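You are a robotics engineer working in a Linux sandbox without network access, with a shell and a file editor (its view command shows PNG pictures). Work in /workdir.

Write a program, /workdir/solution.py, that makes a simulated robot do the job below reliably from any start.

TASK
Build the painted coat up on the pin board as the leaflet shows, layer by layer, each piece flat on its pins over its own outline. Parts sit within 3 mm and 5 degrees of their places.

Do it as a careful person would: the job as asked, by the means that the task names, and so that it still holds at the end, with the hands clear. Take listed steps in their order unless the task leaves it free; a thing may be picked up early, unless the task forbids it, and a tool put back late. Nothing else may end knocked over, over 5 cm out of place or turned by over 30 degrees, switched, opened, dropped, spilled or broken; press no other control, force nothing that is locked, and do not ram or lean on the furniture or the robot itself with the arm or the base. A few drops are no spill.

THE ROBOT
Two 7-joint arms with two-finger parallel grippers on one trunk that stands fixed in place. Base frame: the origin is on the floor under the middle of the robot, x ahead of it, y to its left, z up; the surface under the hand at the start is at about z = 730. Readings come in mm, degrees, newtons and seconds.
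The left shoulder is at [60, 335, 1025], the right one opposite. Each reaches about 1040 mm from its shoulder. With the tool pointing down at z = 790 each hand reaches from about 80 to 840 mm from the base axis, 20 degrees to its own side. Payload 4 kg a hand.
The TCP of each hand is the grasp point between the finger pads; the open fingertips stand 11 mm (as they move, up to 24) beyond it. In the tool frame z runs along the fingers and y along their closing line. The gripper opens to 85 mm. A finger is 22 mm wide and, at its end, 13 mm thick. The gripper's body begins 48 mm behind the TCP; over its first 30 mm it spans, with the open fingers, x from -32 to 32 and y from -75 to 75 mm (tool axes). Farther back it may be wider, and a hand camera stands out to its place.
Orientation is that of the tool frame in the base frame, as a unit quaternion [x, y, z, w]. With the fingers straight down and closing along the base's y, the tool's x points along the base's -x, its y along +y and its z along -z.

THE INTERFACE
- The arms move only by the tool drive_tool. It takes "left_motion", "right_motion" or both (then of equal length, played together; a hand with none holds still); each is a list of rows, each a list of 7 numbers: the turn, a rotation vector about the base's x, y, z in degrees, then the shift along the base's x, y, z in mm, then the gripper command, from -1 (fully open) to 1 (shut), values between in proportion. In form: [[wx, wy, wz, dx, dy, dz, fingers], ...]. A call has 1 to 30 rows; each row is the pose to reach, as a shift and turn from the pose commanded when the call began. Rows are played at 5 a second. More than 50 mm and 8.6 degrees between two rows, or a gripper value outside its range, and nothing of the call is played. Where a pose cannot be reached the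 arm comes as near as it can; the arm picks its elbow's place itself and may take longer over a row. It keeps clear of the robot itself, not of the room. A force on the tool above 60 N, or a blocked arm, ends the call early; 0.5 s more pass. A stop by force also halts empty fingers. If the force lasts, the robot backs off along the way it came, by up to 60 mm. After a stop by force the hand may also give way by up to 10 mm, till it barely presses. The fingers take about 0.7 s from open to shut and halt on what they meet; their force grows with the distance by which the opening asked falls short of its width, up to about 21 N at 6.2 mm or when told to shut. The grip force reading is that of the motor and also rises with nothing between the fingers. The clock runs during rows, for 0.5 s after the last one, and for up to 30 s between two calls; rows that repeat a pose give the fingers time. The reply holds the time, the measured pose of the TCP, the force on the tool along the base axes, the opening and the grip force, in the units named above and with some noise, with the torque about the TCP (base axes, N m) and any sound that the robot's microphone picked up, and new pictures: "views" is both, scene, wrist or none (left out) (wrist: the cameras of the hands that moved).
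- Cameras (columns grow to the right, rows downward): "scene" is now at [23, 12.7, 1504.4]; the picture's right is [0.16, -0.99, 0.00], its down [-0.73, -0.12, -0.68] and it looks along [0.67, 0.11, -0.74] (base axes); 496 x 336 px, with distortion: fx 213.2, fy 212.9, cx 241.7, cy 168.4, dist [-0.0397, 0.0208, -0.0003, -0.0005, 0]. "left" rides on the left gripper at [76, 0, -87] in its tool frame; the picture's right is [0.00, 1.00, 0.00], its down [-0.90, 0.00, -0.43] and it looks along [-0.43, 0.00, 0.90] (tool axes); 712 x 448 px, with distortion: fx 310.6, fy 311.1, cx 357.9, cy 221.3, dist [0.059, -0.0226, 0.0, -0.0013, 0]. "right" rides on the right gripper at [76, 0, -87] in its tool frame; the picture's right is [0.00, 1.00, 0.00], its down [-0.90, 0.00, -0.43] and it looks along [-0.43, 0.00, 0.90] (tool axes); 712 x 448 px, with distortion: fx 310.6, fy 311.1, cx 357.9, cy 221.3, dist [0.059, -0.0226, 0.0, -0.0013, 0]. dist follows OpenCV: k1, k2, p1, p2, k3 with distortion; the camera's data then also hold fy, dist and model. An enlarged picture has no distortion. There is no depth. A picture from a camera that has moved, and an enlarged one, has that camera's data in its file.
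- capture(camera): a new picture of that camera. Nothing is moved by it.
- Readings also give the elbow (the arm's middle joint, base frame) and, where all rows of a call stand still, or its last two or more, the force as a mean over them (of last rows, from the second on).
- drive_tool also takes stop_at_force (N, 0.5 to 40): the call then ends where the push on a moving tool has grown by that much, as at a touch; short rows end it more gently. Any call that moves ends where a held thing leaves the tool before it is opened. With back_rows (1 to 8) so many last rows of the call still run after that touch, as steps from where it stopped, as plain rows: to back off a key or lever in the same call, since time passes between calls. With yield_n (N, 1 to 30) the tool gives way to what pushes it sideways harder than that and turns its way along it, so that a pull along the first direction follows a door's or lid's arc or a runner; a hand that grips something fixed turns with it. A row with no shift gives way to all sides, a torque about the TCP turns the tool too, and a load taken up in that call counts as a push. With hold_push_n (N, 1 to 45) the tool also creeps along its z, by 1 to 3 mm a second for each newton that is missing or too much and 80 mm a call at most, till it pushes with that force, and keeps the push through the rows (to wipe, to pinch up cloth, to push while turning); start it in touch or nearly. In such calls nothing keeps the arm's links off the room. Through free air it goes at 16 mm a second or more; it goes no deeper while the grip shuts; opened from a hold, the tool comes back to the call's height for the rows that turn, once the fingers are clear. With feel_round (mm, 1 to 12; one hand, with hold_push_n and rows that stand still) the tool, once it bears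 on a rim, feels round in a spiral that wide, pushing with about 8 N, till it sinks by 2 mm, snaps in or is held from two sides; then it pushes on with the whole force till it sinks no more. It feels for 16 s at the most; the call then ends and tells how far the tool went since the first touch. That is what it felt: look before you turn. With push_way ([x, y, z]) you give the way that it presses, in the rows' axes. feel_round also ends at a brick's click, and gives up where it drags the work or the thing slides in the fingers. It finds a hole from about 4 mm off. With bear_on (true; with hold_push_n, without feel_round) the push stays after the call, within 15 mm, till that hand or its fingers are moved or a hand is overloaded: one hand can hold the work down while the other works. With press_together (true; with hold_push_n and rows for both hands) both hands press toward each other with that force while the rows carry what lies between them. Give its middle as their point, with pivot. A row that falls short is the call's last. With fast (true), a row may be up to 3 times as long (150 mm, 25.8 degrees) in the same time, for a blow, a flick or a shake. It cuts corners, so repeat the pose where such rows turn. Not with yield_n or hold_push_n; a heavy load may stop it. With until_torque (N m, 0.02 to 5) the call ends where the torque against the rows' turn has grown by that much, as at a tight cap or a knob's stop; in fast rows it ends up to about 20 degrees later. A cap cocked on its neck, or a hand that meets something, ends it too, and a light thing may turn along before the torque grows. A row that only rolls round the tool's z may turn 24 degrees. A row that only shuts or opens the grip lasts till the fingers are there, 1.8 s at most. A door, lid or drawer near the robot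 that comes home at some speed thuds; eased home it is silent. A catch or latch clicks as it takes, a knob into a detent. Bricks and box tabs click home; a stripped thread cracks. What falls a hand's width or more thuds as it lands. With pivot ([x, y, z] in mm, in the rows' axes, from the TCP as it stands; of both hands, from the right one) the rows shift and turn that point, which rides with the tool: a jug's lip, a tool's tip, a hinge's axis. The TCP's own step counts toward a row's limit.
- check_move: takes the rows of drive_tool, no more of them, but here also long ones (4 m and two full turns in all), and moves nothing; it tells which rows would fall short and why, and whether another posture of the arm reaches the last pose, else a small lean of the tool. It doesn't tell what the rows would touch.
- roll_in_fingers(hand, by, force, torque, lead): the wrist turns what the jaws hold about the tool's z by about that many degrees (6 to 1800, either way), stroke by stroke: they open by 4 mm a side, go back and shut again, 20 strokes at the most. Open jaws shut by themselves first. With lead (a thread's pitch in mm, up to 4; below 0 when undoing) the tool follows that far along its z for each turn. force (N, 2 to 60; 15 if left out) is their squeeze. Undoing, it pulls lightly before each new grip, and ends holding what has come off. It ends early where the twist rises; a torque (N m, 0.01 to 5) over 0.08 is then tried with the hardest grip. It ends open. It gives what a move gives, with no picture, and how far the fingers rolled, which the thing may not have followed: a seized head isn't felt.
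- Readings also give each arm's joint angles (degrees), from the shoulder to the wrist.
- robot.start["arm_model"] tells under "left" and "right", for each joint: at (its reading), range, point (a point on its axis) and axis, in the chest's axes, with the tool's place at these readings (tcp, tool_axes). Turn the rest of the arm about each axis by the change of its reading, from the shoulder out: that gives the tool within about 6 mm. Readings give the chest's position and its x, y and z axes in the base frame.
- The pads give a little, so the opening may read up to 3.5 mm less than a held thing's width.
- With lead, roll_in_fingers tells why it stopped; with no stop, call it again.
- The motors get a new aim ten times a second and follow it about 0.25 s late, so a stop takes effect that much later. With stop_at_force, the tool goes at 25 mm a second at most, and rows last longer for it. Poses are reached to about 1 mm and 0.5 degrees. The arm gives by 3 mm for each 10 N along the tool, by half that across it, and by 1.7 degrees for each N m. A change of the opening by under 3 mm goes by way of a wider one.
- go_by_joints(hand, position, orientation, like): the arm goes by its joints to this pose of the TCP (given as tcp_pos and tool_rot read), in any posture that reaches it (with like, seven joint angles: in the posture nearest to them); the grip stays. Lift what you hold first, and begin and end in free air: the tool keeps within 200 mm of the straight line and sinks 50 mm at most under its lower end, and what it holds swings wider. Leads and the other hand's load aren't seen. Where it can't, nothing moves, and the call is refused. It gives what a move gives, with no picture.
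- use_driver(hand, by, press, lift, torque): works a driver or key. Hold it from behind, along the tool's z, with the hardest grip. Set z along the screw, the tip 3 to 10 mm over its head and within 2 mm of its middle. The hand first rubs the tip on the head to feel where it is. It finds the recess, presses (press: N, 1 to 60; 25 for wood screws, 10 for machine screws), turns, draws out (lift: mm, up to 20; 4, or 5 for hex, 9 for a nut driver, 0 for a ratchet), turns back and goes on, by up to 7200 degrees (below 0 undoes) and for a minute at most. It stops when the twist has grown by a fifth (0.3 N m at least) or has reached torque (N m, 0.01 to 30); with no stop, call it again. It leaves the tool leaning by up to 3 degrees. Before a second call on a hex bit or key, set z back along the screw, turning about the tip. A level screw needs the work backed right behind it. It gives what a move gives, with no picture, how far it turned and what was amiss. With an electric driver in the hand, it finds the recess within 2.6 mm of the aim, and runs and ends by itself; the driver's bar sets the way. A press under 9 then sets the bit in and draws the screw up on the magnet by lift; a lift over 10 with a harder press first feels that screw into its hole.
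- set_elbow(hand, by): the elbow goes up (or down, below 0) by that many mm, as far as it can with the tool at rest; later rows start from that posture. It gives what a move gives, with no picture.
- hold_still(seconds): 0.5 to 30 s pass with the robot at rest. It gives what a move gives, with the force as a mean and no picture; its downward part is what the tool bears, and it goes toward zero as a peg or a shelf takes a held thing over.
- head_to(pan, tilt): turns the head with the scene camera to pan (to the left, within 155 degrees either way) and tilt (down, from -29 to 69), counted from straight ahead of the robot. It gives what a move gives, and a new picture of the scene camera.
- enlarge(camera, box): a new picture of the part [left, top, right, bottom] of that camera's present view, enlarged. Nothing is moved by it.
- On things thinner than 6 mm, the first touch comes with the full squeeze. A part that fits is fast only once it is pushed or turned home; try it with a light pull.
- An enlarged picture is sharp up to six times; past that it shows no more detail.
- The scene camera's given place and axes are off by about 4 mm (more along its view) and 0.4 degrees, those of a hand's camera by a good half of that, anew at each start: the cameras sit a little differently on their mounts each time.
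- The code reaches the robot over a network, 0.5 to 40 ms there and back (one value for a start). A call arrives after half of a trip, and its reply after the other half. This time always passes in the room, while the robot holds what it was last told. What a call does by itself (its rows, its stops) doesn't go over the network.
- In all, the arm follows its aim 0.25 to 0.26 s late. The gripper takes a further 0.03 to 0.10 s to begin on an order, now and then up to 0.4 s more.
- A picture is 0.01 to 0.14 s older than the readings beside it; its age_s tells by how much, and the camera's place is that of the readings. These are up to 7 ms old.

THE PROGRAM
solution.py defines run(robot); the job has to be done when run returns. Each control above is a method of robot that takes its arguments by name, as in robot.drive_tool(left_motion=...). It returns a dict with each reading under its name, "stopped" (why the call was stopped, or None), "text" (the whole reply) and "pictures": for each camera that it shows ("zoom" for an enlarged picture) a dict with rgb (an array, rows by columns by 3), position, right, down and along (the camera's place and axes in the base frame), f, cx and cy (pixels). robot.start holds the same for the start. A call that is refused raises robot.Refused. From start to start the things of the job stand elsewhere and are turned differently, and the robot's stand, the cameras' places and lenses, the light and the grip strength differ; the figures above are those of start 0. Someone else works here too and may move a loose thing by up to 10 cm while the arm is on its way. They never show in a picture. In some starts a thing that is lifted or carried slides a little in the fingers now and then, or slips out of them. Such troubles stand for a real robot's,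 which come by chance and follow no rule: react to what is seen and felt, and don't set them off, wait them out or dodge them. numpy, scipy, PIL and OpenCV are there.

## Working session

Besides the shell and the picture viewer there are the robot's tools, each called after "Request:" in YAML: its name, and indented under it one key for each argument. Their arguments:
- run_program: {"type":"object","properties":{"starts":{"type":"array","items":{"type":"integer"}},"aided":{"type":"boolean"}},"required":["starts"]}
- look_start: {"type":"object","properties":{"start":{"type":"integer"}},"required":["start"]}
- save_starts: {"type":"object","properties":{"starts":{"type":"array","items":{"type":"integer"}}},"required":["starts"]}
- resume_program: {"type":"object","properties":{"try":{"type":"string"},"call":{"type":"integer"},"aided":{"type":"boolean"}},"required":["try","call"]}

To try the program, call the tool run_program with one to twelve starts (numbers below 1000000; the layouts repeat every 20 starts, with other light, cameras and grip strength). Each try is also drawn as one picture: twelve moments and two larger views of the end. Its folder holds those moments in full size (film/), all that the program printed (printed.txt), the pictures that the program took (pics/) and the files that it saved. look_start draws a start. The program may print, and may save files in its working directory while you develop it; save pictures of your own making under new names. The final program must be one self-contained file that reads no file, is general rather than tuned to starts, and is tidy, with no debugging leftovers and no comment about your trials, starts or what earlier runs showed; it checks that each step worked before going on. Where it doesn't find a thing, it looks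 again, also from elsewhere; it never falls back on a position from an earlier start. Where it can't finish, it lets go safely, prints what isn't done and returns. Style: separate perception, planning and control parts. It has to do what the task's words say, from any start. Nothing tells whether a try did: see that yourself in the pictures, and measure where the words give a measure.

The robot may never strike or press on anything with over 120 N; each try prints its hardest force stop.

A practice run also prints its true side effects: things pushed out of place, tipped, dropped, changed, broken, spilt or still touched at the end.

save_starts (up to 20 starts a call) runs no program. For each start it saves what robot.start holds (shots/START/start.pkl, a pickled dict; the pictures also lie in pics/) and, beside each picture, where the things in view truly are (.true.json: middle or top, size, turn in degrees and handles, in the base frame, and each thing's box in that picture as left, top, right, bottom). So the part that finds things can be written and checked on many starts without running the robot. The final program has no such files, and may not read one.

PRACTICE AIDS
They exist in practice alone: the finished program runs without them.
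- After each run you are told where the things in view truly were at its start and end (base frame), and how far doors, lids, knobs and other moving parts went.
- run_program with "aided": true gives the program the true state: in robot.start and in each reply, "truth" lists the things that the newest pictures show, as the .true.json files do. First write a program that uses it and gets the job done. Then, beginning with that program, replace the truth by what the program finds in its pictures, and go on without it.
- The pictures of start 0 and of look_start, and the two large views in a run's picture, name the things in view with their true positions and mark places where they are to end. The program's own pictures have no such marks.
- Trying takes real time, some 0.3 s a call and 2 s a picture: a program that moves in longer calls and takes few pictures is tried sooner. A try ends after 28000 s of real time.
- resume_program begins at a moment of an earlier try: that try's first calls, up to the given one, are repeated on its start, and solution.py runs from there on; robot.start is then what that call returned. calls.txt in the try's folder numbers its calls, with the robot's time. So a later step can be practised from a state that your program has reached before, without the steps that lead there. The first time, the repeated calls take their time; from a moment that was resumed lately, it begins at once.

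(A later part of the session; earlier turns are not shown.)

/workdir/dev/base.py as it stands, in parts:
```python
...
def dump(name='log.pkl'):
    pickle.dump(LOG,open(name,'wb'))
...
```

View /workdir/dev/a.png

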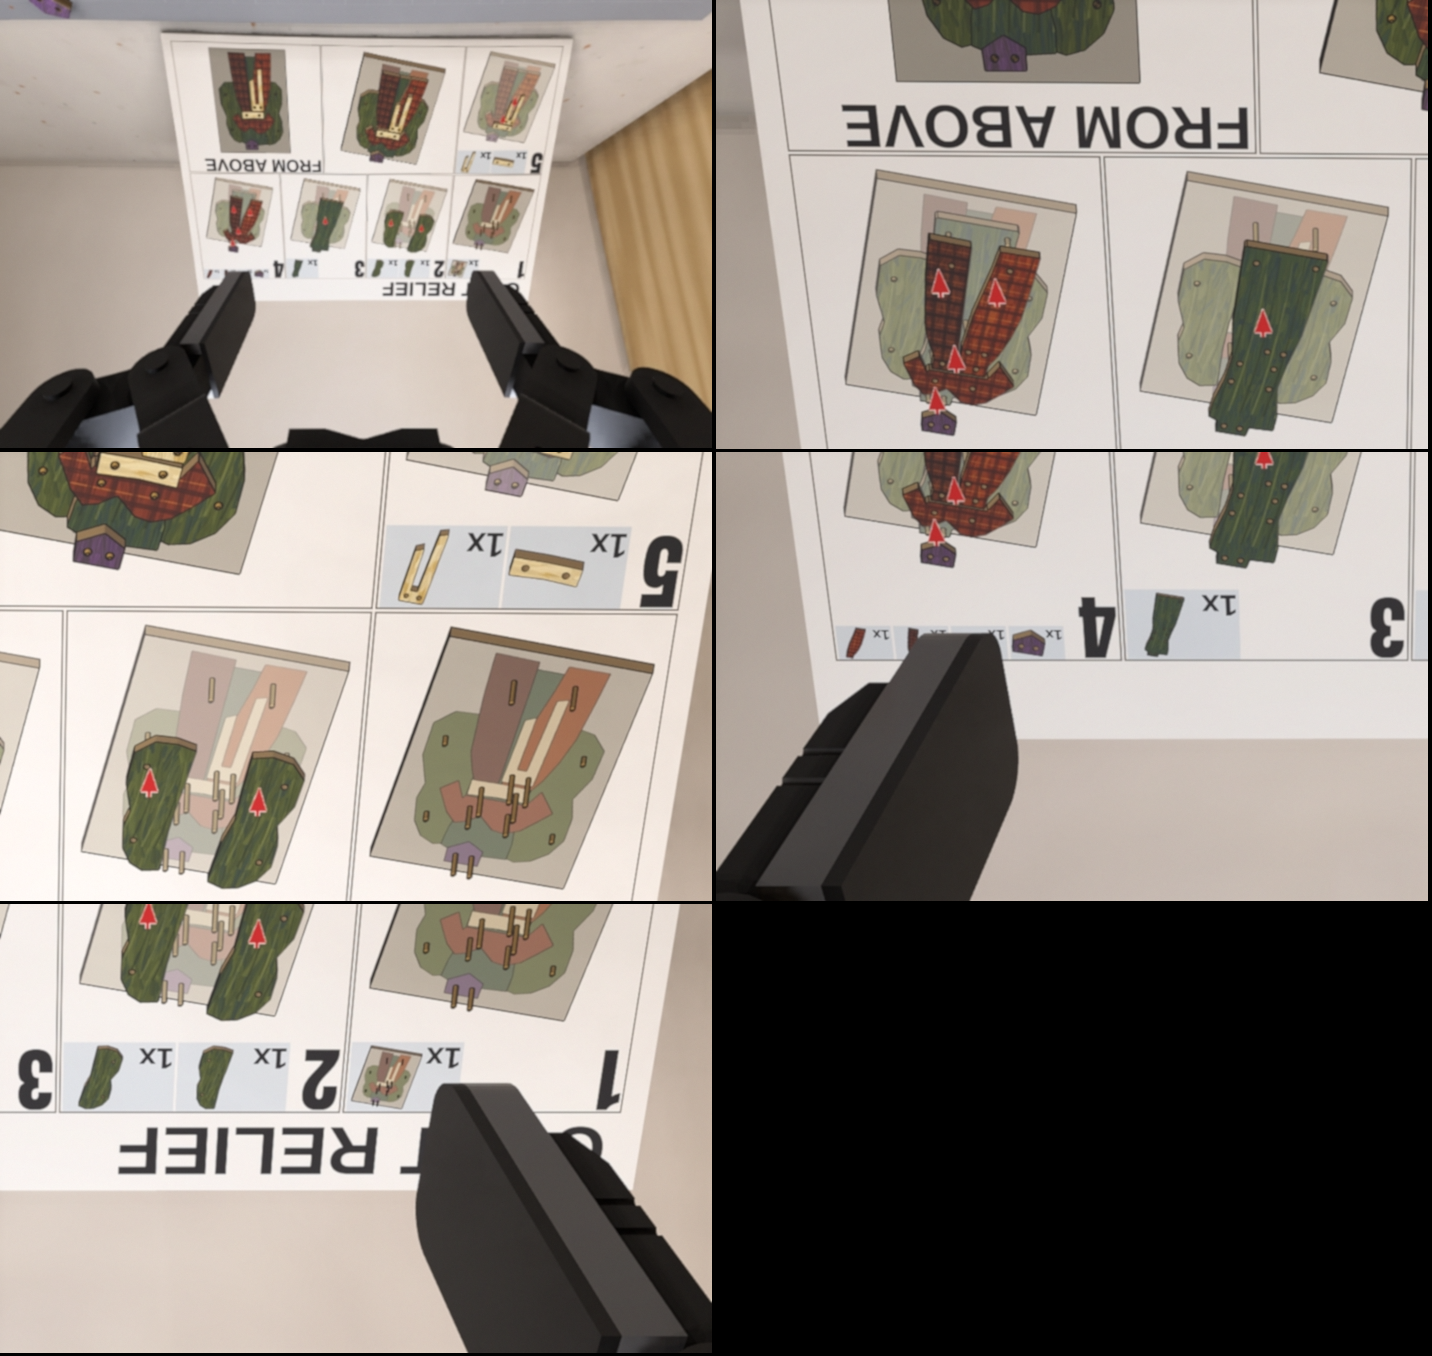

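View /workdir/dev/b.png

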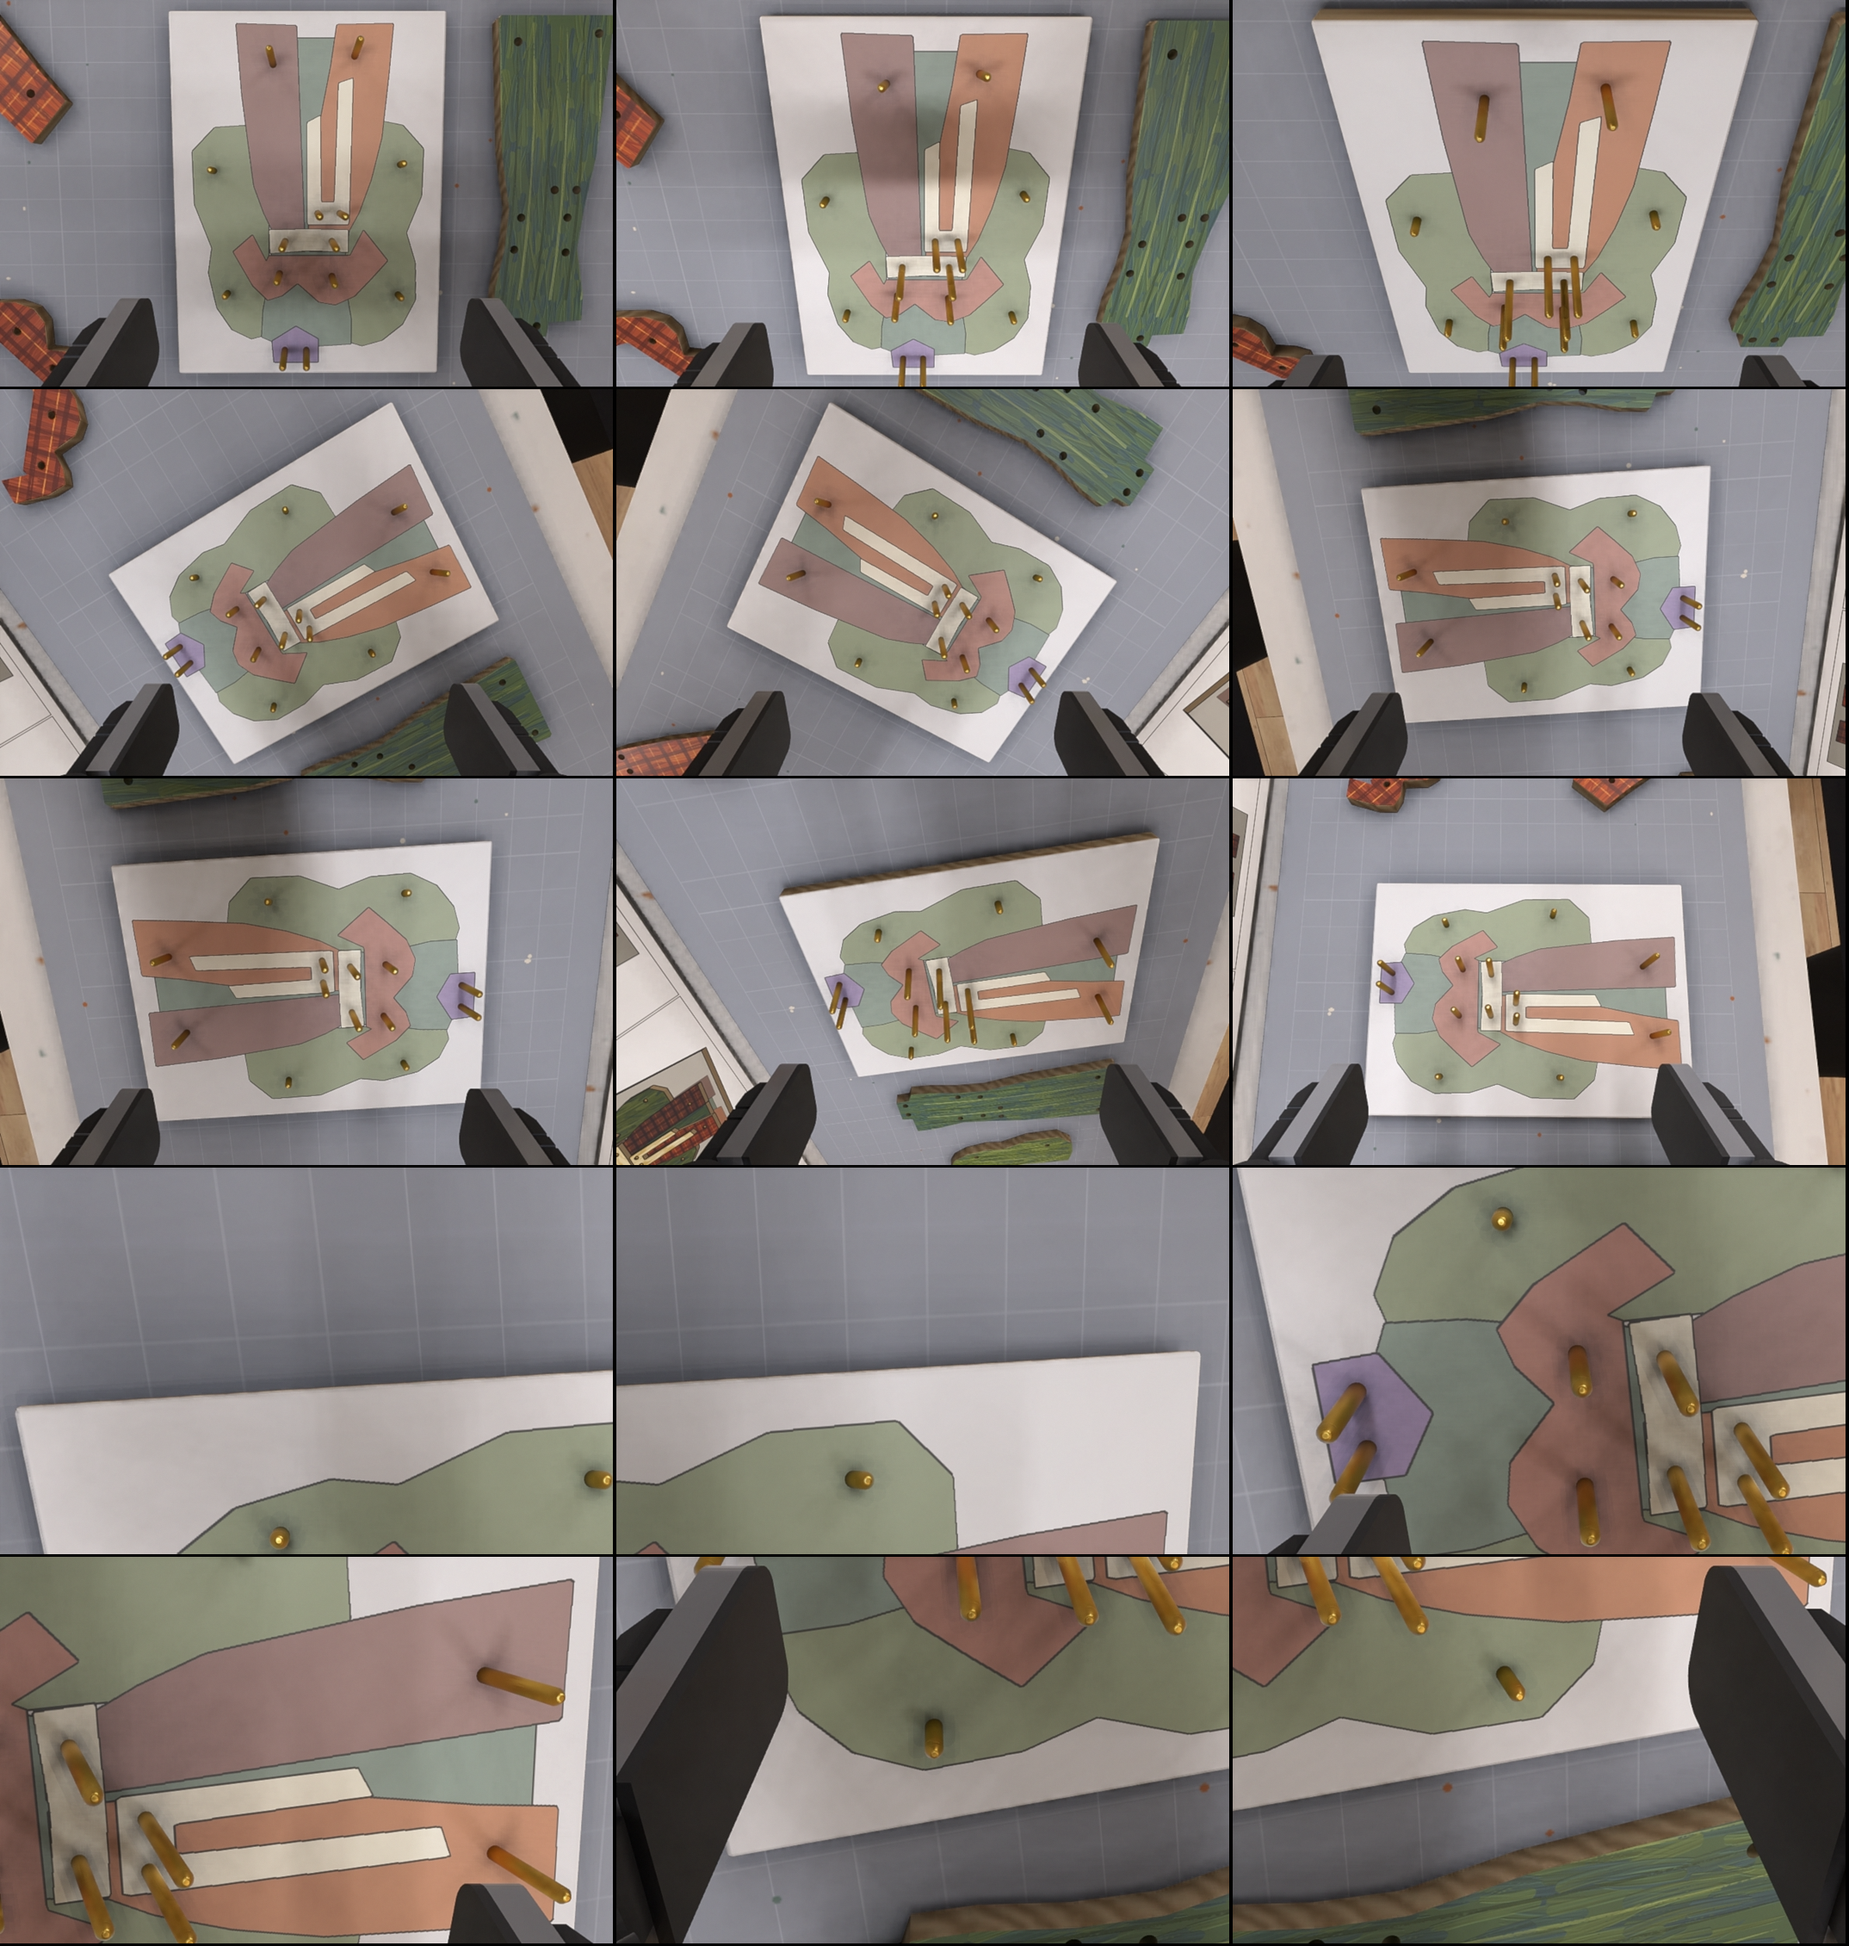

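```bash
cd /workdir; python3 -c "
import pickle,numpy as np
from scipy.spatial.transform import Rotation as Rot
np.set_printoptions(precision=2,suppress=True,linewidth=200)
L=pickle.load(open('runs/004_start10/log.pkl','rb'))
def off(p,q,pic):
    R=Rot.from_quat(q); A=np.array([pic['right'],pic['down'],pic['along']]).T
    Rc=Rot.from_matrix(A); N=Rot.from_matrix(np.array([[0,1,0],[-0.902,0,-0.4317],[-0.4317,0,0.902]]).T)
    return R.inv().apply(pic['position']-np.array(p)), (N.inv()*R.inv()*Rc).as_rotvec(degrees=True)
for i,e in enumerate(L):
    if e['tag']=='board': print(i,e['hand'],*off(e['p'],e['q'],e['pic']),e['pic']['f'],e['pic']['cx'],e['pic']['cy'])
for s in range(20):
    d=pickle.load(open(f'shots/{s}/start.pkl','rb'))
    print(s,*[x for h in ('left','right') for x in off(d[h+'_tcp_pos'],d[h+'_tool_rot'],d['pictures'][h])],d['pictures']['left']['cx'],d['pictures']['left']['dist'][:2],d['pictures']['scene']['rgb'].shape)
for s in range(20):
    d=pickle.load(open(f'shots/{s}/start.pkl','rb'))
    print(s,d['left_joint angles'],d['right_joint angles'])
print(L[20]['truth'])
"
```

```text
5 right [ 75.3   -0.5  -86.72] [ 0.1  -0.01 -0.07] 515.6 356.3 273.2
6 right [ 75.41  -0.18 -86.88] [ 0.08 -0.01 -0.03] 522.1 356.2 300.7
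7 right [ 75.84  -0.12 -86.21] [ 0.02 -0.02 -0.04] 652.9 356.2 319.7
8 right [ 75.32  -0.4  -86.72] [ 0.06 -0.05  0.03] 452.9 353.9 277.5
9 right [ 75.68  -0.07 -87.03] [ 0.1  -0.03  0.02] 451.7 359.4 286.5
10 right [ 75.94   0.12 -86.8 ] [ 0.03 -0.01  0.02] 470.7 352.4 285.5
11 right [ 75.57   0.26 -86.73] [ 0.08  0.03 -0.05] 512.5 356.3 287.3
12 right [ 75.73  -0.73 -87.18] [ 0.09  0.1  -0.  ] 484.6 393.8 262.6
13 right [ 75.78  -0.23 -86.84] [ 0.07 -0.01  0.04] 484.4 318.9 262.6
20 left [ 75.58   1.48 -87.35] [ 0.04 -0.02 -0.01] 515.6 356.3 273.2
21 left [ 75.45   1.52 -87.4 ] [ 0.11 -0.01 -0.01] 522.1 356.2 300.7
22 left [ 75.1    1.69 -87.41] [ 0.14 -0.03  0.07] 652.9 356.2 319.7
23 left [ 74.68   0.73 -87.56] [ 0.15  0.02 -0.02] 452.9 358.8 277.5
24 left [ 76.79   0.94 -87.21] [ 0.14 -0.01 -0.02] 451.7 352.5 286.5
25 left [ 77.02  -0.05 -87.04] [0.02 0.01 0.01] 470.7 359.7 285.5
26 left [ 77.4   -0.01 -87.06] [0.09 0.07 0.02] 512.5 356.3 287.3
27 left [ 74.17  -0.24 -86.99] [ 0.15  0.11 -0.01] 484.6 393.8 262.6
28 left [ 74.71  -0.14 -88.03] [ 0.12 -0.05 -0.  ] 484.4 318.9 262.6
0 [ 77.1    0.75 -87.6 ] [ 0.   -0.04 -0.01] [ 75.4   0.1 -86.9] [ 0.03  0.04 -0.1 ] 357.9 [ 0.06 -0.02] (336, 496, 3)
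1 [ 74.7    0.45 -87.4 ] [0.03 0.05 0.01] [ 75.5  -0.6 -86.6] [-0.03  0.06  0.04] 357.9 [ 0.06 -0.02] (336, 496, 3)
2 [ 76.7   1.1 -87.1] [ 0.11 -0.03 -0.03] [ 75.33  -0.1  -87.05] [ 0.14 -0.06  0.04] 357.9 [ 0.06 -0.02] (336, 496, 3)
3 [ 77.2    0.25 -87.3 ] [ 0.21 -0.07 -0.  ] [ 75.9   0.2 -87.1] [ 0.16 -0.02 -0.06] 357.9 [ 0.06 -0.02] (336, 496, 3)
4 [ 76.9   0.7 -87.1] [ 0.01  0.02 -0.1 ] [ 75.2    0.35 -86.6 ] [-0.04 -0.04 -0.03] 357.9 [ 0.06 -0.02] (336, 496, 3)
5 [ 76.5  -0.4 -87.4] [ 0.06  0.08 -0.  ] [ 75.63   0.2  -86.95] [0.14 0.09 0.05] 357.9 [ 0.06 -0.02] (336, 496, 3)
6 [ 75.3   0.9 -87.1] [ 0.2  -0.05  0.04] [ 75.5  -0.3 -87.1] [ 0.21 -0.05  0.03] 357.9 [ 0.06 -0.02] (336, 496, 3)
7 [ 74.5  -0.7 -87.3] [0.09 0.03 0.01] [ 76.2  -0.2 -86.9] [0.04 0.06 0.05] 357.9 [ 0.06 -0.02] (336, 496, 3)
8 [ 74.8   0.1 -87. ] [ 0.07 -0.12  0.03] [ 75.9  -0.2 -86.9] [ 0.07 -0.12  0.02] 357.9 [ 0.06 -0.02] (336, 496, 3)
9 [ 76.8  -1.2 -87.4] [ 0.11  0.06 -0.11] [ 75.7   0.5 -86.8] [ 0.12  0.06 -0.07] 357.9 [ 0.06 -0.02] (336, 496, 3)
10 [ 75.6    1.45 -87.5 ] [ 0.09 -0.02  0.07] [ 75.3  -0.1 -87. ] [ 0.09  0.02 -0.03] 357.9 [ 0.06 -0.02] (336, 496, 3)
11 [ 75.2   0.9 -87.3] [ 0.09  0.02 -0.01] [ 75.73  -0.15 -86.95] [ 0.14 -0.07  0.03] 357.9 [ 0.06 -0.02] (336, 496, 3)
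12 [ 77.    0.3 -87.1] [ 0.08  0.03 -0.03] [ 75.73   0.2  -86.75] [0.11 0.   0.01] 357.9 [ 0.06 -0.02] (336, 496, 3)
13 [ 77.    0.5 -87.3] [ 0.1  -0.02 -0.01] [ 75.63   0.15 -86.55] [ 0.17 -0.05  0.05] 357.9 [ 0.06 -0.02] (336, 496, 3)
14 [ 74.5   0.4 -87.4] [0.08 0.03 0.06] [ 75.6  -0.4 -86.7] [0.08 0.01 0.08] 357.9 [ 0.06 -0.02] (336, 496, 3)
15 [ 75.1  -1.3 -87.3] [ 0.18 -0.05 -0.1 ] [ 75.93  -0.1  -86.85] [ 0.26 -0.01 -0.06] 357.9 [ 0.06 -0.02] (336, 496, 3)
16 [ 75.1  -0.9 -87.5] [ 0.09  0.06 -0.05] [ 76.   -0.1 -86.9] [0.04 0.06 0.01] 357.9 [ 0.06 -0.02] (336, 496, 3)
17 [ 77.   -0.6 -87.2] [ 0.19 -0.04 -0.07] [ 75.63   0.1  -86.75] [ 0.27 -0.01 -0.07] 357.9 [ 0.06 -0.02] (336, 496, 3)
18 [ 77.1   -0.72 -87.6 ] [ 0.11 -0.01 -0.02] [ 75.83   0.17 -86.75] [ 0.19 -0.07 -0.15] 357.9 [ 0.06 -0.02] (336, 496, 3)
19 [ 74.9   -0.85 -87.3 ] [-0.01 -0.01  0.12] [ 75.9   0.  -87. ] [-0.04  0.03  0.06] 357.9 [ 0.06 -0.02] (336, 496, 3)
0 [-2.9, 28.1, -33.2, 81.4, 15.5, 75.0, 148.8] [-6.8, 18.4, -44.1, 83.4, 12.8, 83.3, 142.8]
1 [-2.0, 33.1, -39.2, 79.2, 20.9, 75.1, 141.9] [-39.9, 39.6, -83.2, 92.2, 39.5, 83.9, 133.7]
2 [-2.1, 32.5, -38.2, 80.1, 20.2, 74.3, 142.9] [-27.6, 29.7, -63.0, 84.4, 26.5, 82.0, 144.0]
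3 [8.8, 23.4, -32.7, 81.7, 12.6, 78.6, 138.2] [-44.7, 35.5, -85.4, 88.9, 35.4, 88.2, 139.0]
4 [38.3, 17.0, -5.3, 88.3, 1.6, 74.7, 136.2] [18.8, 29.1, 50.7, 87.8, -23.0, 74.1, -145.2]
5 [-6.8, 27.2, -37.0, 81.3, 16.4, 77.0, 149.1] [-38.4, 36.8, -81.1, 88.5, 36.4, 85.9, 136.5]
6 [-15.5, 23.2, -42.2, 80.6, 15.5, 82.1, 153.5] [18.9, 21.8, -18.9, 77.4, 7.0, 82.0, 142.5]
7 [-3.8, 21.1, -44.2, 83.5, 14.7, 81.3, 139.3] [-42.4, 37.9, -84.8, 91.0, 37.8, 86.0, 135.9]
8 [25.4, 27.7, -16.2, 79.6, 7.8, 73.9, 138.0] [11.4, 25.2, 51.0, 78.2, -19.4, 85.5, -141.7]
9 [-27.4, 26.1, -57.8, 84.6, 22.1, 81.5, 149.0] [9.4, 21.2, -30.6, 76.6, 10.7, 85.0, 140.8]
10 [5.1, 34.4, -32.5, 76.7, 18.4, 74.2, 142.0] [26.4, 35.5, 52.6, 80.1, -28.2, 78.1, -153.2]
11 [17.9, 35.9, -24.2, 55.3, 13.9, 91.3, 142.4] [31.0, 26.5, 68.1, 79.7, -24.5, 89.7, -145.0]
12 [-28.9, 30.4, -60.2, 92.3, 27.3, 73.5, 144.1] [-27.1, 31.5, -66.1, 82.5, 28.8, 84.3, 141.5]
13 [50.9, 19.6, 8.1, 81.1, -2.7, 79.6, 137.2] [21.5, 31.9, 51.9, 85.8, -25.6, 74.7, -147.0]
14 [-9.9, 14.4, -40.5, 88.8, 9.5, 80.2, 148.7] [2.9, 22.8, -38.7, 82.7, 14.2, 79.5, 138.0]
15 [1.3, 18.0, -34.5, 82.4, 10.1, 82.8, 144.3] [-10.1, 31.9, -45.5, 83.7, 23.1, 74.0, 142.6]
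16 [5.0, 33.1, -30.0, 78.6, 16.6, 72.7, 144.1] [-40.1, 35.8, -81.9, 87.9, 35.4, 86.9, 137.9]
17 [-9.3, 22.1, -52.2, 82.1, 17.3, 84.2, 137.4] [-32.4, 39.4, -63.0, 80.8, 35.0, 80.7, 149.4]
18 [-8.0, 25.2, -35.2, 82.9, 14.6, 76.4, 151.9] [-17.4, 15.9, -50.6, 88.1, 12.3, 81.7, 146.1]
19 [-2.2, 17.4, -36.6, 86.1, 10.4, 79.9, 145.0] [-41.7, 32.8, -81.2, 85.4, 32.4, 89.1, 141.6]
[{'name': 'left olive sleeve', 'centre': [396.0, 354.0, 742.0], 'size': [48.0, 133.0, 9.0], 'yaw': -70.0, 'tilt': 0, 'foot_top_z': [738.0, 747.0]}, {'name': 'right olive sleeve', 'centre': [420.0, 257.0, 742.0], 'size': [46.0, 125.0, 9.0], 'yaw': -90.0, 'tilt': 0, 'foot_top_z': [738.0, 747.0]}, {'name': 'olive underlayer', 'centre': [420.0, 171.0, 742.0], 'size': [66.0, 187.0, 9.0], 'yaw': -90.0, 'tilt': 0, 'foot_top_z': [738.0, 747.0]}, {'name': 'chestnut checked skirt panel', 'centre': [337.0, -162.0, 742.0], 'size': [48.0, 129.0, 9.0], 'yaw': 138.0, 'tilt': 0, 'foot_top_z': [738.0, 747.0]}, {'name': 'brown checked skirt panel', 'centre': [462.0, -383.0, 734.0], 'size': [39.0, 129.0, 9.0], 'yaw': 33.0, 'tilt': 0, 'foot_top_z': [730.0, 739.0]}, {'name': 'chestnut bodice', 'centre': [522.0, -140.0, 742.0], 'size': [91.0, 45.0, 9.0], 'yaw': 45.0, 'tilt': 0, 'foot_top_z': [738.0, 747.0]}, {'name': 'violet collar', 'centre': [588.0, -219.0, 742.0], 'size': [28.0, 22.0, 9.0], 'yaw': 40.0, 'tilt': 0, 'foot_top_z': [738.0, 747.0]}, {'name': 'cream belt ties', 'centre': [282.0, -291.0, 742.0], 'size': [26.0, 83.0, 9.0], 'yaw': 12.0, 'tilt': 0, 'foot_top_z': [738.0, 747.0]}, {'name': 'cream belt', 'centre': [441.0, -240.0, 742.0], 'size': [46.0, 14.0, 9.0], 'yaw': 83.0, 'tilt': 0, 'foot_top_z': [738.0, 747.0]}, {'name': 'pin board', 'centre': [430.0, 30.0, 763.0], 'size': [156.0, 210.0, 50.0], 'yaw': -90.0, 'tilt':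 0, 'foot_top_z': [738.0, 788.0]}, {'name': 'coat work mat', 'centre': [440.0, 30.0, 734.0], 'size': [700.0, 340.0, 8.0], 'yaw': -90.0, 'tilt': 0, 'foot_top_z': [730.0, 738.0]}, {'name': 'coat leaflet', 'centre': [725.0, 62.0, 863.0], 'size': [420.0, 193.0, 265.0], 'yaw': -91.0, 'tilt': 0, 'foot_top_z': [730.0, 995.0]}]
```

```bash
cd /workdir; cat > dev/vis.py <<'EOF'
import numpy as np, cv2, pickle
from scipy.spatial.transform import Rotation as Rot
from scipy.optimize import least_squares
from scipy import ndimage as ndi
np.set_printoptions(precision=2,suppress=True,linewidth=200)
def T(R=None,p=(0,0,0)):
    M=np.eye(4); M[:3,3]=p
    if R is not None: M[:3,:3]=R.as_matrix() if isinstance(R,Rot) else R
    return M
def exp6(v): return T(Rot.from_rotvec(v[3:],degrees=True),v[:3])
def log6(M): return np.r_[M[:3,3],Rot.from_matrix(M[:3,:3]).as_rotvec(degrees=True)]
inv=np.linalg.inv
def app(M,P): return np.asarray(P)@M[:3,:3].T+M[:3,3]
def campose(pic):
    return T(Rot.from_matrix(np.array([pic['right'],pic['down'],pic['along']]).T),pic['position'])
def proj(pic,Pc):
    x=Pc[...,:2]/Pc[...,2:]
    if 'dist' in pic:
        k1,k2,p1,p2,k3=pic['dist']; r2=(x**2).sum(-1,keepdims=True); a,b=x[...,:1],x[...,1:]
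        x=x*(1+k1*r2+k2*r2**2)+np.concatenate([2*p1*a*b+p2*(r2+2*a*a),p1*(r2+2*b*b)+2*p2*a*b],-1)
    return x*[pic['f'],pic.get('fy',pic['f'])]+[pic['cx'],pic['cy']]
def sample(img,uv):
    s=uv.shape[:-1]; m=uv.reshape(-1,2)
    if img.ndim==2: return ndi.map_coordinates(img,[m[:,1],m[:,0]],order=1,cval=np.nan).reshape(s)
    return np.stack([ndi.map_coordinates(img[...,c],[m[:,1],m[:,0]],order=1,cval=np.nan) for c in range(3)],-1).reshape(s+(3,))
def ortho(pic,CM,x0,x1,y0,y1,res,z=0):
    xs=np.arange(x0,x1,res); ys=np.arange(y1,y0,-res); X,Y=np.meshgrid(xs,ys)
    uv=proj(pic,app(CM,np.stack([X,Y,0*X+z],-1))).astype(np.float32)
    return cv2.remap(pic['rgb'],uv[...,0],uv[...,1],cv2.INTER_CUBIC)
def polypts(poly,step,z=0,closed=True,trim=1.0):
    P=[];N=[];I=[]
    poly=np.array(poly,float)
    for i in range(len(poly)-(0 if closed else 1)):
        a,b=poly[i],poly[(i+1)%len(poly)]; L=np.linalg.norm(b-a); t=(b-a)/L
        if L<2*trim+.2: continue
        for s in np.linspace(trim,L-trim,max(2,int(L/step))): P.append([*(a+t*s),z]); N.append([t[1],-t[0],0]); I.append(i)
    return np.array(P),np.array(N),np.array(I)
def search(pic,CM,P,N,rng,mode,n=41,img=None):
    s=np.linspace(-rng,rng,n)
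    Q=P[:,None]+N[:,None]*s[None,:,None]
    g=img if img is not None else pic['rgb'].astype(float).mean(2)
    tn=np.cross(N,[0,0,1])
    v=np.mean([sample(g,proj(pic,app(CM,Q+tn[:,None]*k))) for k in(-.4,0,.4)],0)
    if mode=='fall': r=-np.gradient(v,axis=1)
    elif mode=='rise': r=np.gradient(v,axis=1)
    elif mode=='abs': r=np.abs(np.gradient(v,axis=1)) if v.ndim==2 else np.linalg.norm(np.gradient(v,axis=1),axis=2)
    elif mode=='line': r=-v
    bad=np.isnan(r).any(1); r=ndi.gaussian_filter1d(np.nan_to_num(r),1.5,axis=1)
    k=r[:,1:-1].argmax(1)+1; i=np.arange(len(P)); a,b,c=r[i,k-1],r[i,k],r[i,k+1]
    d=np.clip(0.5*(a-c)/np.minimum(a-2*b+c,-1e-9),-1,1); off=s[k]+d*(s[1]-s[0])
    ok=~bad&(k>1)&(k<n-2)
    return off,ok,b
def fitpose(pic,CM,P,N,off,ok,sc=0.3):
    uv=proj(pic,app(CM,P+N*off[:,None]))[ok]; P=P[ok]; N=N[ok]
    tn=np.cross(N,[0,0,1]); t=proj(pic,app(CM,P+tn*.1))-proj(pic,app(CM,P)); t/=np.linalg.norm(t,axis=1,keepdims=True); n=np.c_[t[:,1],-t[:,0]]
    f=lambda v:((proj(pic,app(CM@exp6(v),P))-uv)*n).sum(1)
    r=least_squares(f,np.zeros(6),loss='cauchy',f_scale=sc)
    return CM@exp6(r.x),r.fun,(P,uv,n)
EOF
cat > dev/b1.py <<'EOF'
from vis import *
L=pickle.load(open('../runs/004_start10/log.pkl','rb'))
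B0=T(Rot.from_euler('z',-90,degrees=True),[430,30,750])
P,N,I=polypts([[-78,-105],[78,-105],[78,105],[-78,105]],2,trim=3)
out={}
for i,e in enumerate(L):
    if e['tag']!='board': continue
    pic=e['pic']; C=campose(pic); CM=inv(C)@B0
    for rng,sc in((6,2),(3,1),(1.5,.3),(1,.2)):
        off,ok,b=search(pic,CM,P,N,rng,'fall'); CM,r,_=fitpose(pic,CM,P,N,off,ok,sc)
    print(i,e['hand'],ok.sum(),np.median(abs(r)).round(3),log6(inv(B0)@C@CM))
    out[i]=CM
pickle.dump(out,open('b1.pkl','wb'))
O=[ortho(L[i]['pic'],out[i],-85,85,-110,110,.125) for i in (20,21,23,24,25,28,27)]
cv2.imwrite('ortho.png',np.median(O,0).astype(np.uint8)[...,::-1])
EOF
cd dev; python3 b1.py
```

```text
5 right 252 0.129 [-1.05  2.2  -4.68  0.18 -0.26  0.18]
6 right 254 0.098 [-0.81  3.16 -3.65  0.11  0.11  0.2 ]
7 right 246 0.106 [-1.03  4.63 -2.83  0.12  0.03  0.19]
8 right 265 0.109 [-0.46  4.1  -2.54  0.17 -0.16  0.19]
9 right 112 0.04 [  0.81 -47.02 -19.73  30.9   21.1  -16.18]
10 right 99 0.169 [ 0.36 -3.32 -3.13 -0.26  0.05  0.25]
11 right 205 0.052 [ 136.68  -76.19 -154.78   14.22  -18.59   10.6 ]
12 right 153 0.064 [-5.    0.51 -0.95  0.45 -0.21 -0.27]
13 right 142 0.147 [-2.35  0.17 -3.38 -0.4   0.27  0.32]
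20 left 366 0.108 [-1.9  -0.46 -3.23  0.26  0.01 -0.08]
21 left 366 0.11 [-1.98  0.14 -3.36  0.13 -0.2  -0.06]
22 left 365 0.094 [-2.11  1.45 -2.99  0.27 -0.14 -0.16]
23 left 366 0.046 [-1.17 -0.6  -3.37  0.24  0.08 -0.04]
24 left 366 0.043 [-1.91  0.07 -3.4  -0.05 -0.31 -0.06]
25 left 362 0.188 [-1.63  0.33 -3.29 -0.21 -0.23 -0.07]
26 left 364 0.195 [-1.85  0.47 -3.18 -0.19 -0.25 -0.06]
27 left 364 0.119 [-2.68 -0.22 -3.12  0.14  0.15 -0.1 ]
28 left 356 0.234 [-0.3  -0.14 -3.21  0.11  0.11  0.01]
```

View /workdir/dev/ortho.png

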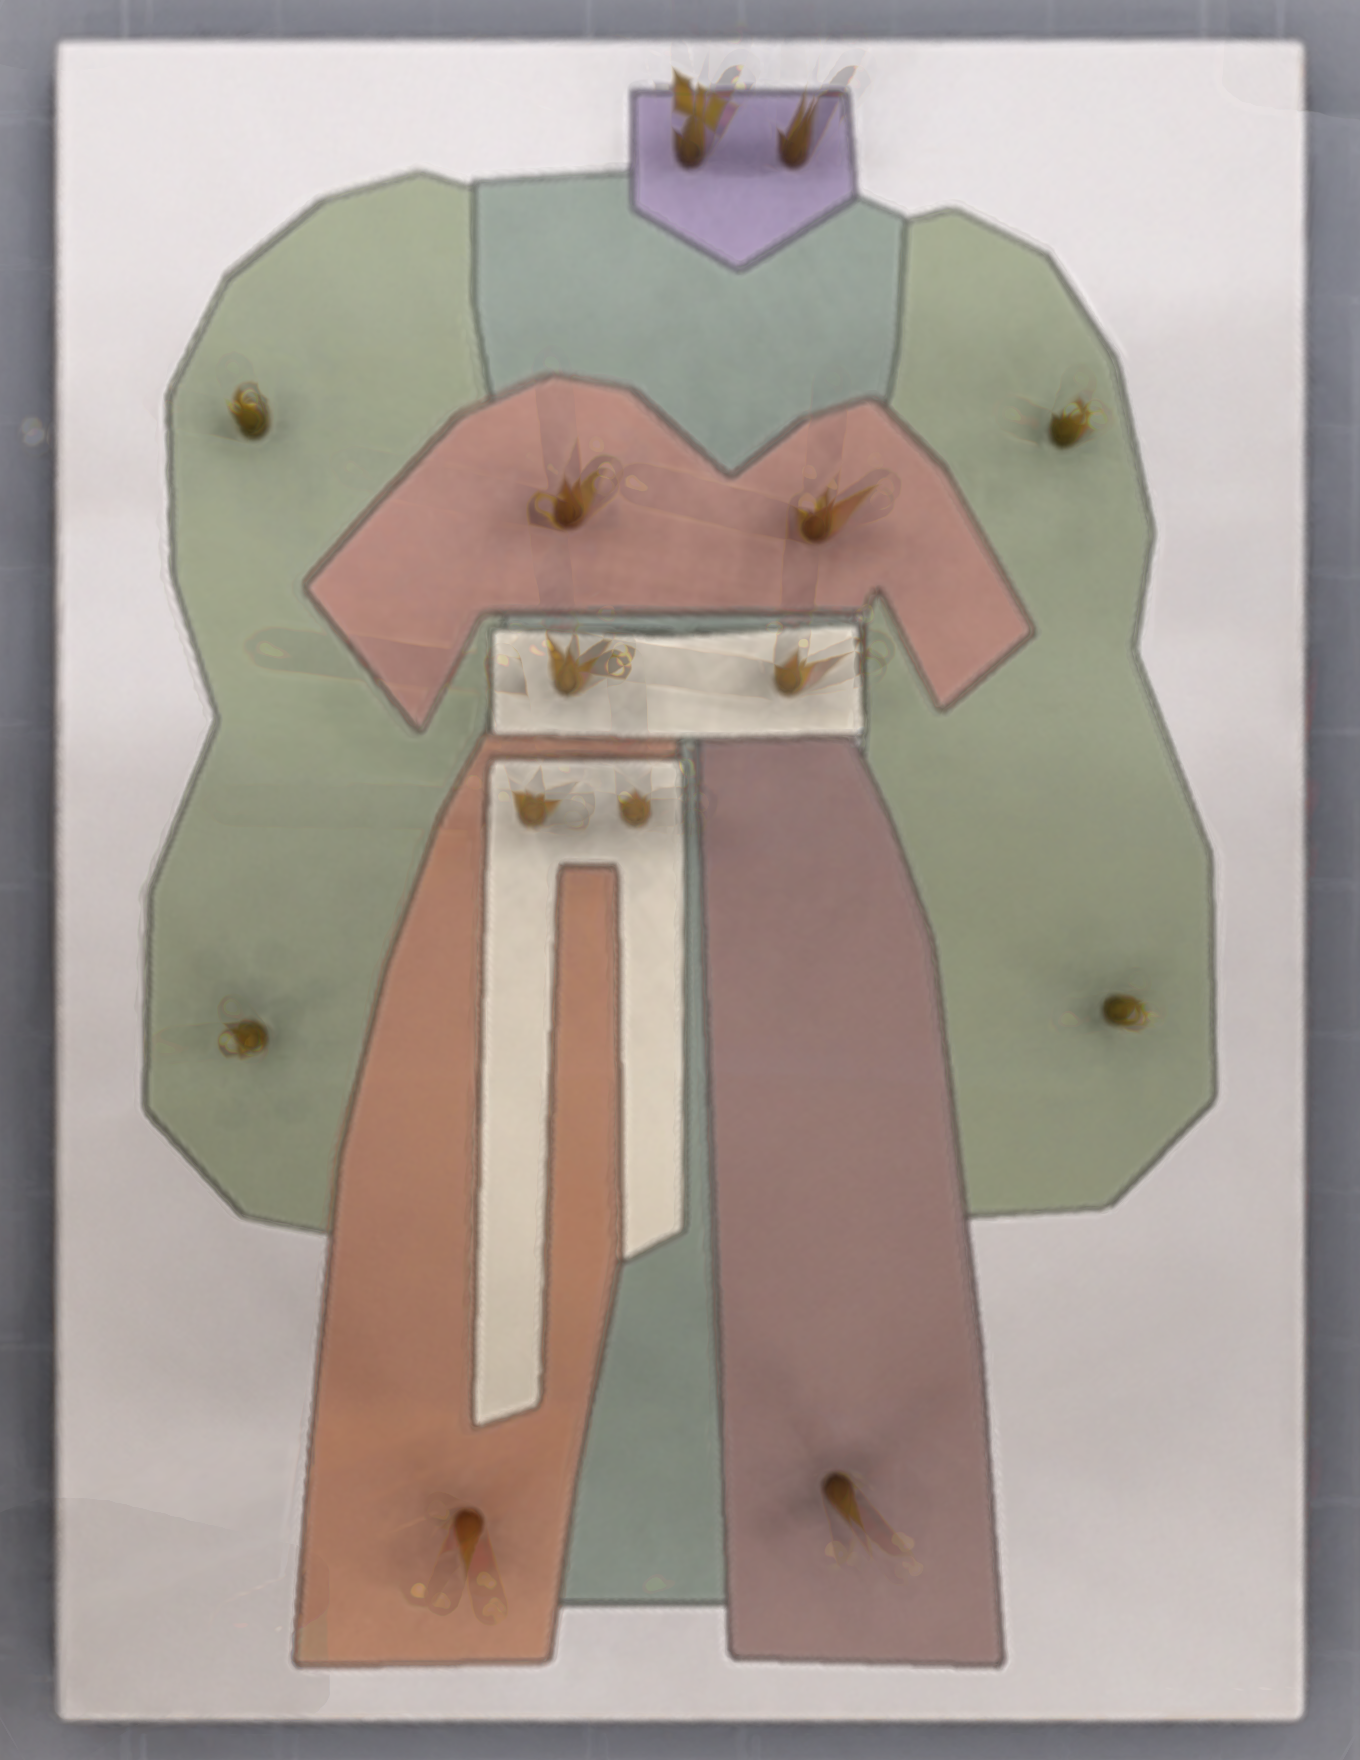

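```bash
cd /workdir/dev; cat > b2.py <<'EOF'
from vis import *
import scipy.sparse as sp
L=pickle.load(open('../runs/004_start10/log.pkl','rb')); CMs=pickle.load(open('b1.pkl','rb'))
px=[
[(632,92),(848,92),(856,195),(739,270),(632,208),(632,92)],
[(473,184),(418,172),(322,202),(226,275),(169,393),(174,580),(216,718),(150,892),(145,1108),(243,1216),(330,1233)],
[(905,219),(953,208),(1047,254),(1116,358),(1154,532),(1136,652),(1212,855),(1216,1102),(1110,1207),(967,1217)],
[(632,172),(473,184),(473,295),(493,398)],[(856,195),(905,219),(901,320),(888,402)],[(560,1603),(727,1603)],
[(482,612),(420,731),(305,586),(460,412),(553,374),(633,388),(731,474),(806,416),(876,398),(945,466),(1034,632),(942,710),(879,590)],
[(685,1229),(623,1260),(618,864),(559,864),(541,1405),(475,1427),(489,760)],
[(484,738),(440,820),(388,960),(341,1160),(295,1665),(551,1660),(591,1410),(622,1262)],
[(716,1300),(730,1657),(1003,1665),(967,1217),(933,935),(900,845),(856,742)]]
segs=[]
for pl in px:
    q=np.array(pl)*[.125,-.125]+[-85,110]
    segs+=[[q[i].copy(),q[i+1].copy()] for i in range(len(q)-1)]
segs=np.array(segs); nprint=len(segs)
r=np.array([[-78,-105],[78,-105],[78,105],[-78,105.]]); segs=np.concatenate([segs,[[r[i],r[(i+1)%4]] for i in range(4)]])
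views=[5,6,7,8,10,12,13]+list(range(20,29))
B0=T(Rot.from_euler('z',-90,degrees=True),[430,30,747])
for i in range(29,35): CMs[i]=inv(campose(L[i]['pic']))@campose(L[28]['pic'])@CMs[28]; views.append(i)
def pts(segs):
    P=[];N=[];I=[];S=[]
    for k,s in enumerate(segs):
        p,n,_=polypts(s,1.5,closed=False,trim=1.5); P+=list(p); N+=list(n); I+=[k]*len(p); S+=list(np.linalg.norm(p[:,:2]-s[0],axis=1)/np.linalg.norm(s[1]-s[0]))
    return map(np.array,(P,N,I,S))
P,N,I,S=pts(segs)
obs={}
for i in views:
    pic=L[i]['pic']; CM=CMs[i]; m=I<nprint
    g=pic['rgb'].astype(float).mean(2); gl=np.log(g+5); gl=gl-np.log(cv2.morphologyEx(g,cv2.MORPH_CLOSE,np.ones((9,9)))+5)
    for rng,sc in((2.5,1),(1.5,.5),(1,.3)):
        off,ok,b=search(pic,CM,P[m],N[m],rng,'line',img=gl); ok&=b>0.06
        if ok.sum()>50: CM,r,o=fitpose(pic,CM,P[m],N[m],off,ok,sc)
    off2,ok2,b2=search(pic,CM,P[~m],N[~m],1.5,'fall')
    print(i,ok.sum(),np.median(abs(r)).round(3),log6(inv(B0)@campose(pic)@CM),[np.median(off2[ok2&(I[~m]==nprint+k)]).round(2) for k in range(4)])
    CMs[i]=CM; off=np.r_[off,off2]; ok=np.r_[ok,ok2]
    obs[i]=(np.where(ok)[0],proj(pic,app(CM,P+N*off[:,None]))[ok])
pickle.dump((segs,nprint,P,N,I,S,obs,CMs),open('b2.pkl','wb'))
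EOF
python3 b2.py 2>&1 | grep -v -i warn | sed 's/np.float64//g'
```

```text
  return _methods._mean(a, axis=axis, dtype=dtype,
  ret = ret.dtype.type(ret / rcount)
5 601 0.34 [-1.13  2.43 -2.42 -0.39  0.25  0.14] [(nan), (0.53), (0.57), (-0.02)]
6 591 0.299 [-1.1   3.8  -0.93 -0.27  0.09  0.21] [(nan), (0.4), (0.33), (-0.19)]
7 591 0.359 [-1.36  4.95  0.2  -0.09 -0.14  0.18] [(nan), (0.24), (0.32), (-0.22)]
8 500 0.271 [-0.66  4.94  0.37 -0.2  -0.18  0.16] [(nan), (0.24), (0.28), (-0.17)]
10 60 0.203 [-0.01 -3.15  1.37  0.61  0.2   0.4 ] [(0.26), (0.2), (nan), (-0.26)]
12 186 0.202 [-5.97  1.46  1.46  0.54 -0.13 -0.55] [(1.26), (nan), (-0.57), (-0.27)]
13 268 0.219 [-3.43  1.66 -4.83  1.73 -0.45 -0.07] [(nan), (nan), (-0.7), (0.37)]
20 858 0.274 [-2.15 -0.46 -0.47 -0.09 -0.12 -0.04] [(-0.15), (0.2), (0.36), (-0.17)]
21 849 0.274 [-2.16  0.49 -0.06 -0.22 -0.3  -0.09] [(0.29), (0.05), (-0.02), (-0.28)]
22 838 0.306 [-2.3   1.57  0.52 -0.05 -0.17 -0.13] [(0.51), (-0.06), (0.19), (-0.43)]
23 858 0.214 [-1.42 -0.44 -0.74 -0.14  0.15 -0.02] [(0.05), (0.34), (0.35), (-0.15)]
24 856 0.25 [-1.92  0.19 -0.73 -0.34 -0.35 -0.11] [(0.06), (0.16), (0.31), (0.03)]
25 855 0.28 [-1.57  0.3  -0.67 -0.37 -0.24 -0.12] [(0.01), (0.12), (0.3), (0.1)]
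26 857 0.286 [-1.8   0.46 -0.47 -0.37 -0.27 -0.09] [(-0.02), (0.07), (0.25), (0.07)]
27 814 0.244 [-3.65 -0.24 -0.5   0.05  0.17 -0.07] [(0.09), (0.81), (0.24), (-0.53)]
28 839 0.286 [-0.23 -0.24 -0.63  0.01  0.09 -0.02] [(-0.0), (0.12), (0.28), (0.13)]
29 70 0.15 [-1.46 -1.28 -0.64 -4.11 -2.91  0.12] [(nan), (0.47), (1.15), (nan)]
30 113 0.253 [-1.56 -1.68 -0.45 -0.45  0.47  0.15] [(-0.37), (0.3), (nan), (nan)]
31 283 0.364 [-1.43 -1.5   0.82  0.37  0.48 -0.08] [(nan), (nan), (0.18), (nan)]
32 433 0.448 [-1.35 -1.35  1.08  0.4   0.57 -0.16] [(-0.43), (nan), (nan), (nan)]
33 173 0.488 [-1.28 -1.48  1.92 -0.17 -0.7  -0.  ] [(nan), (nan), (-0.25), (-0.18)]
34 179 0.213 [-2.24 -2.09 -0.49  0.26  0.1  -0.37] [(0.08), (nan), (nan), (-0.34)]
```

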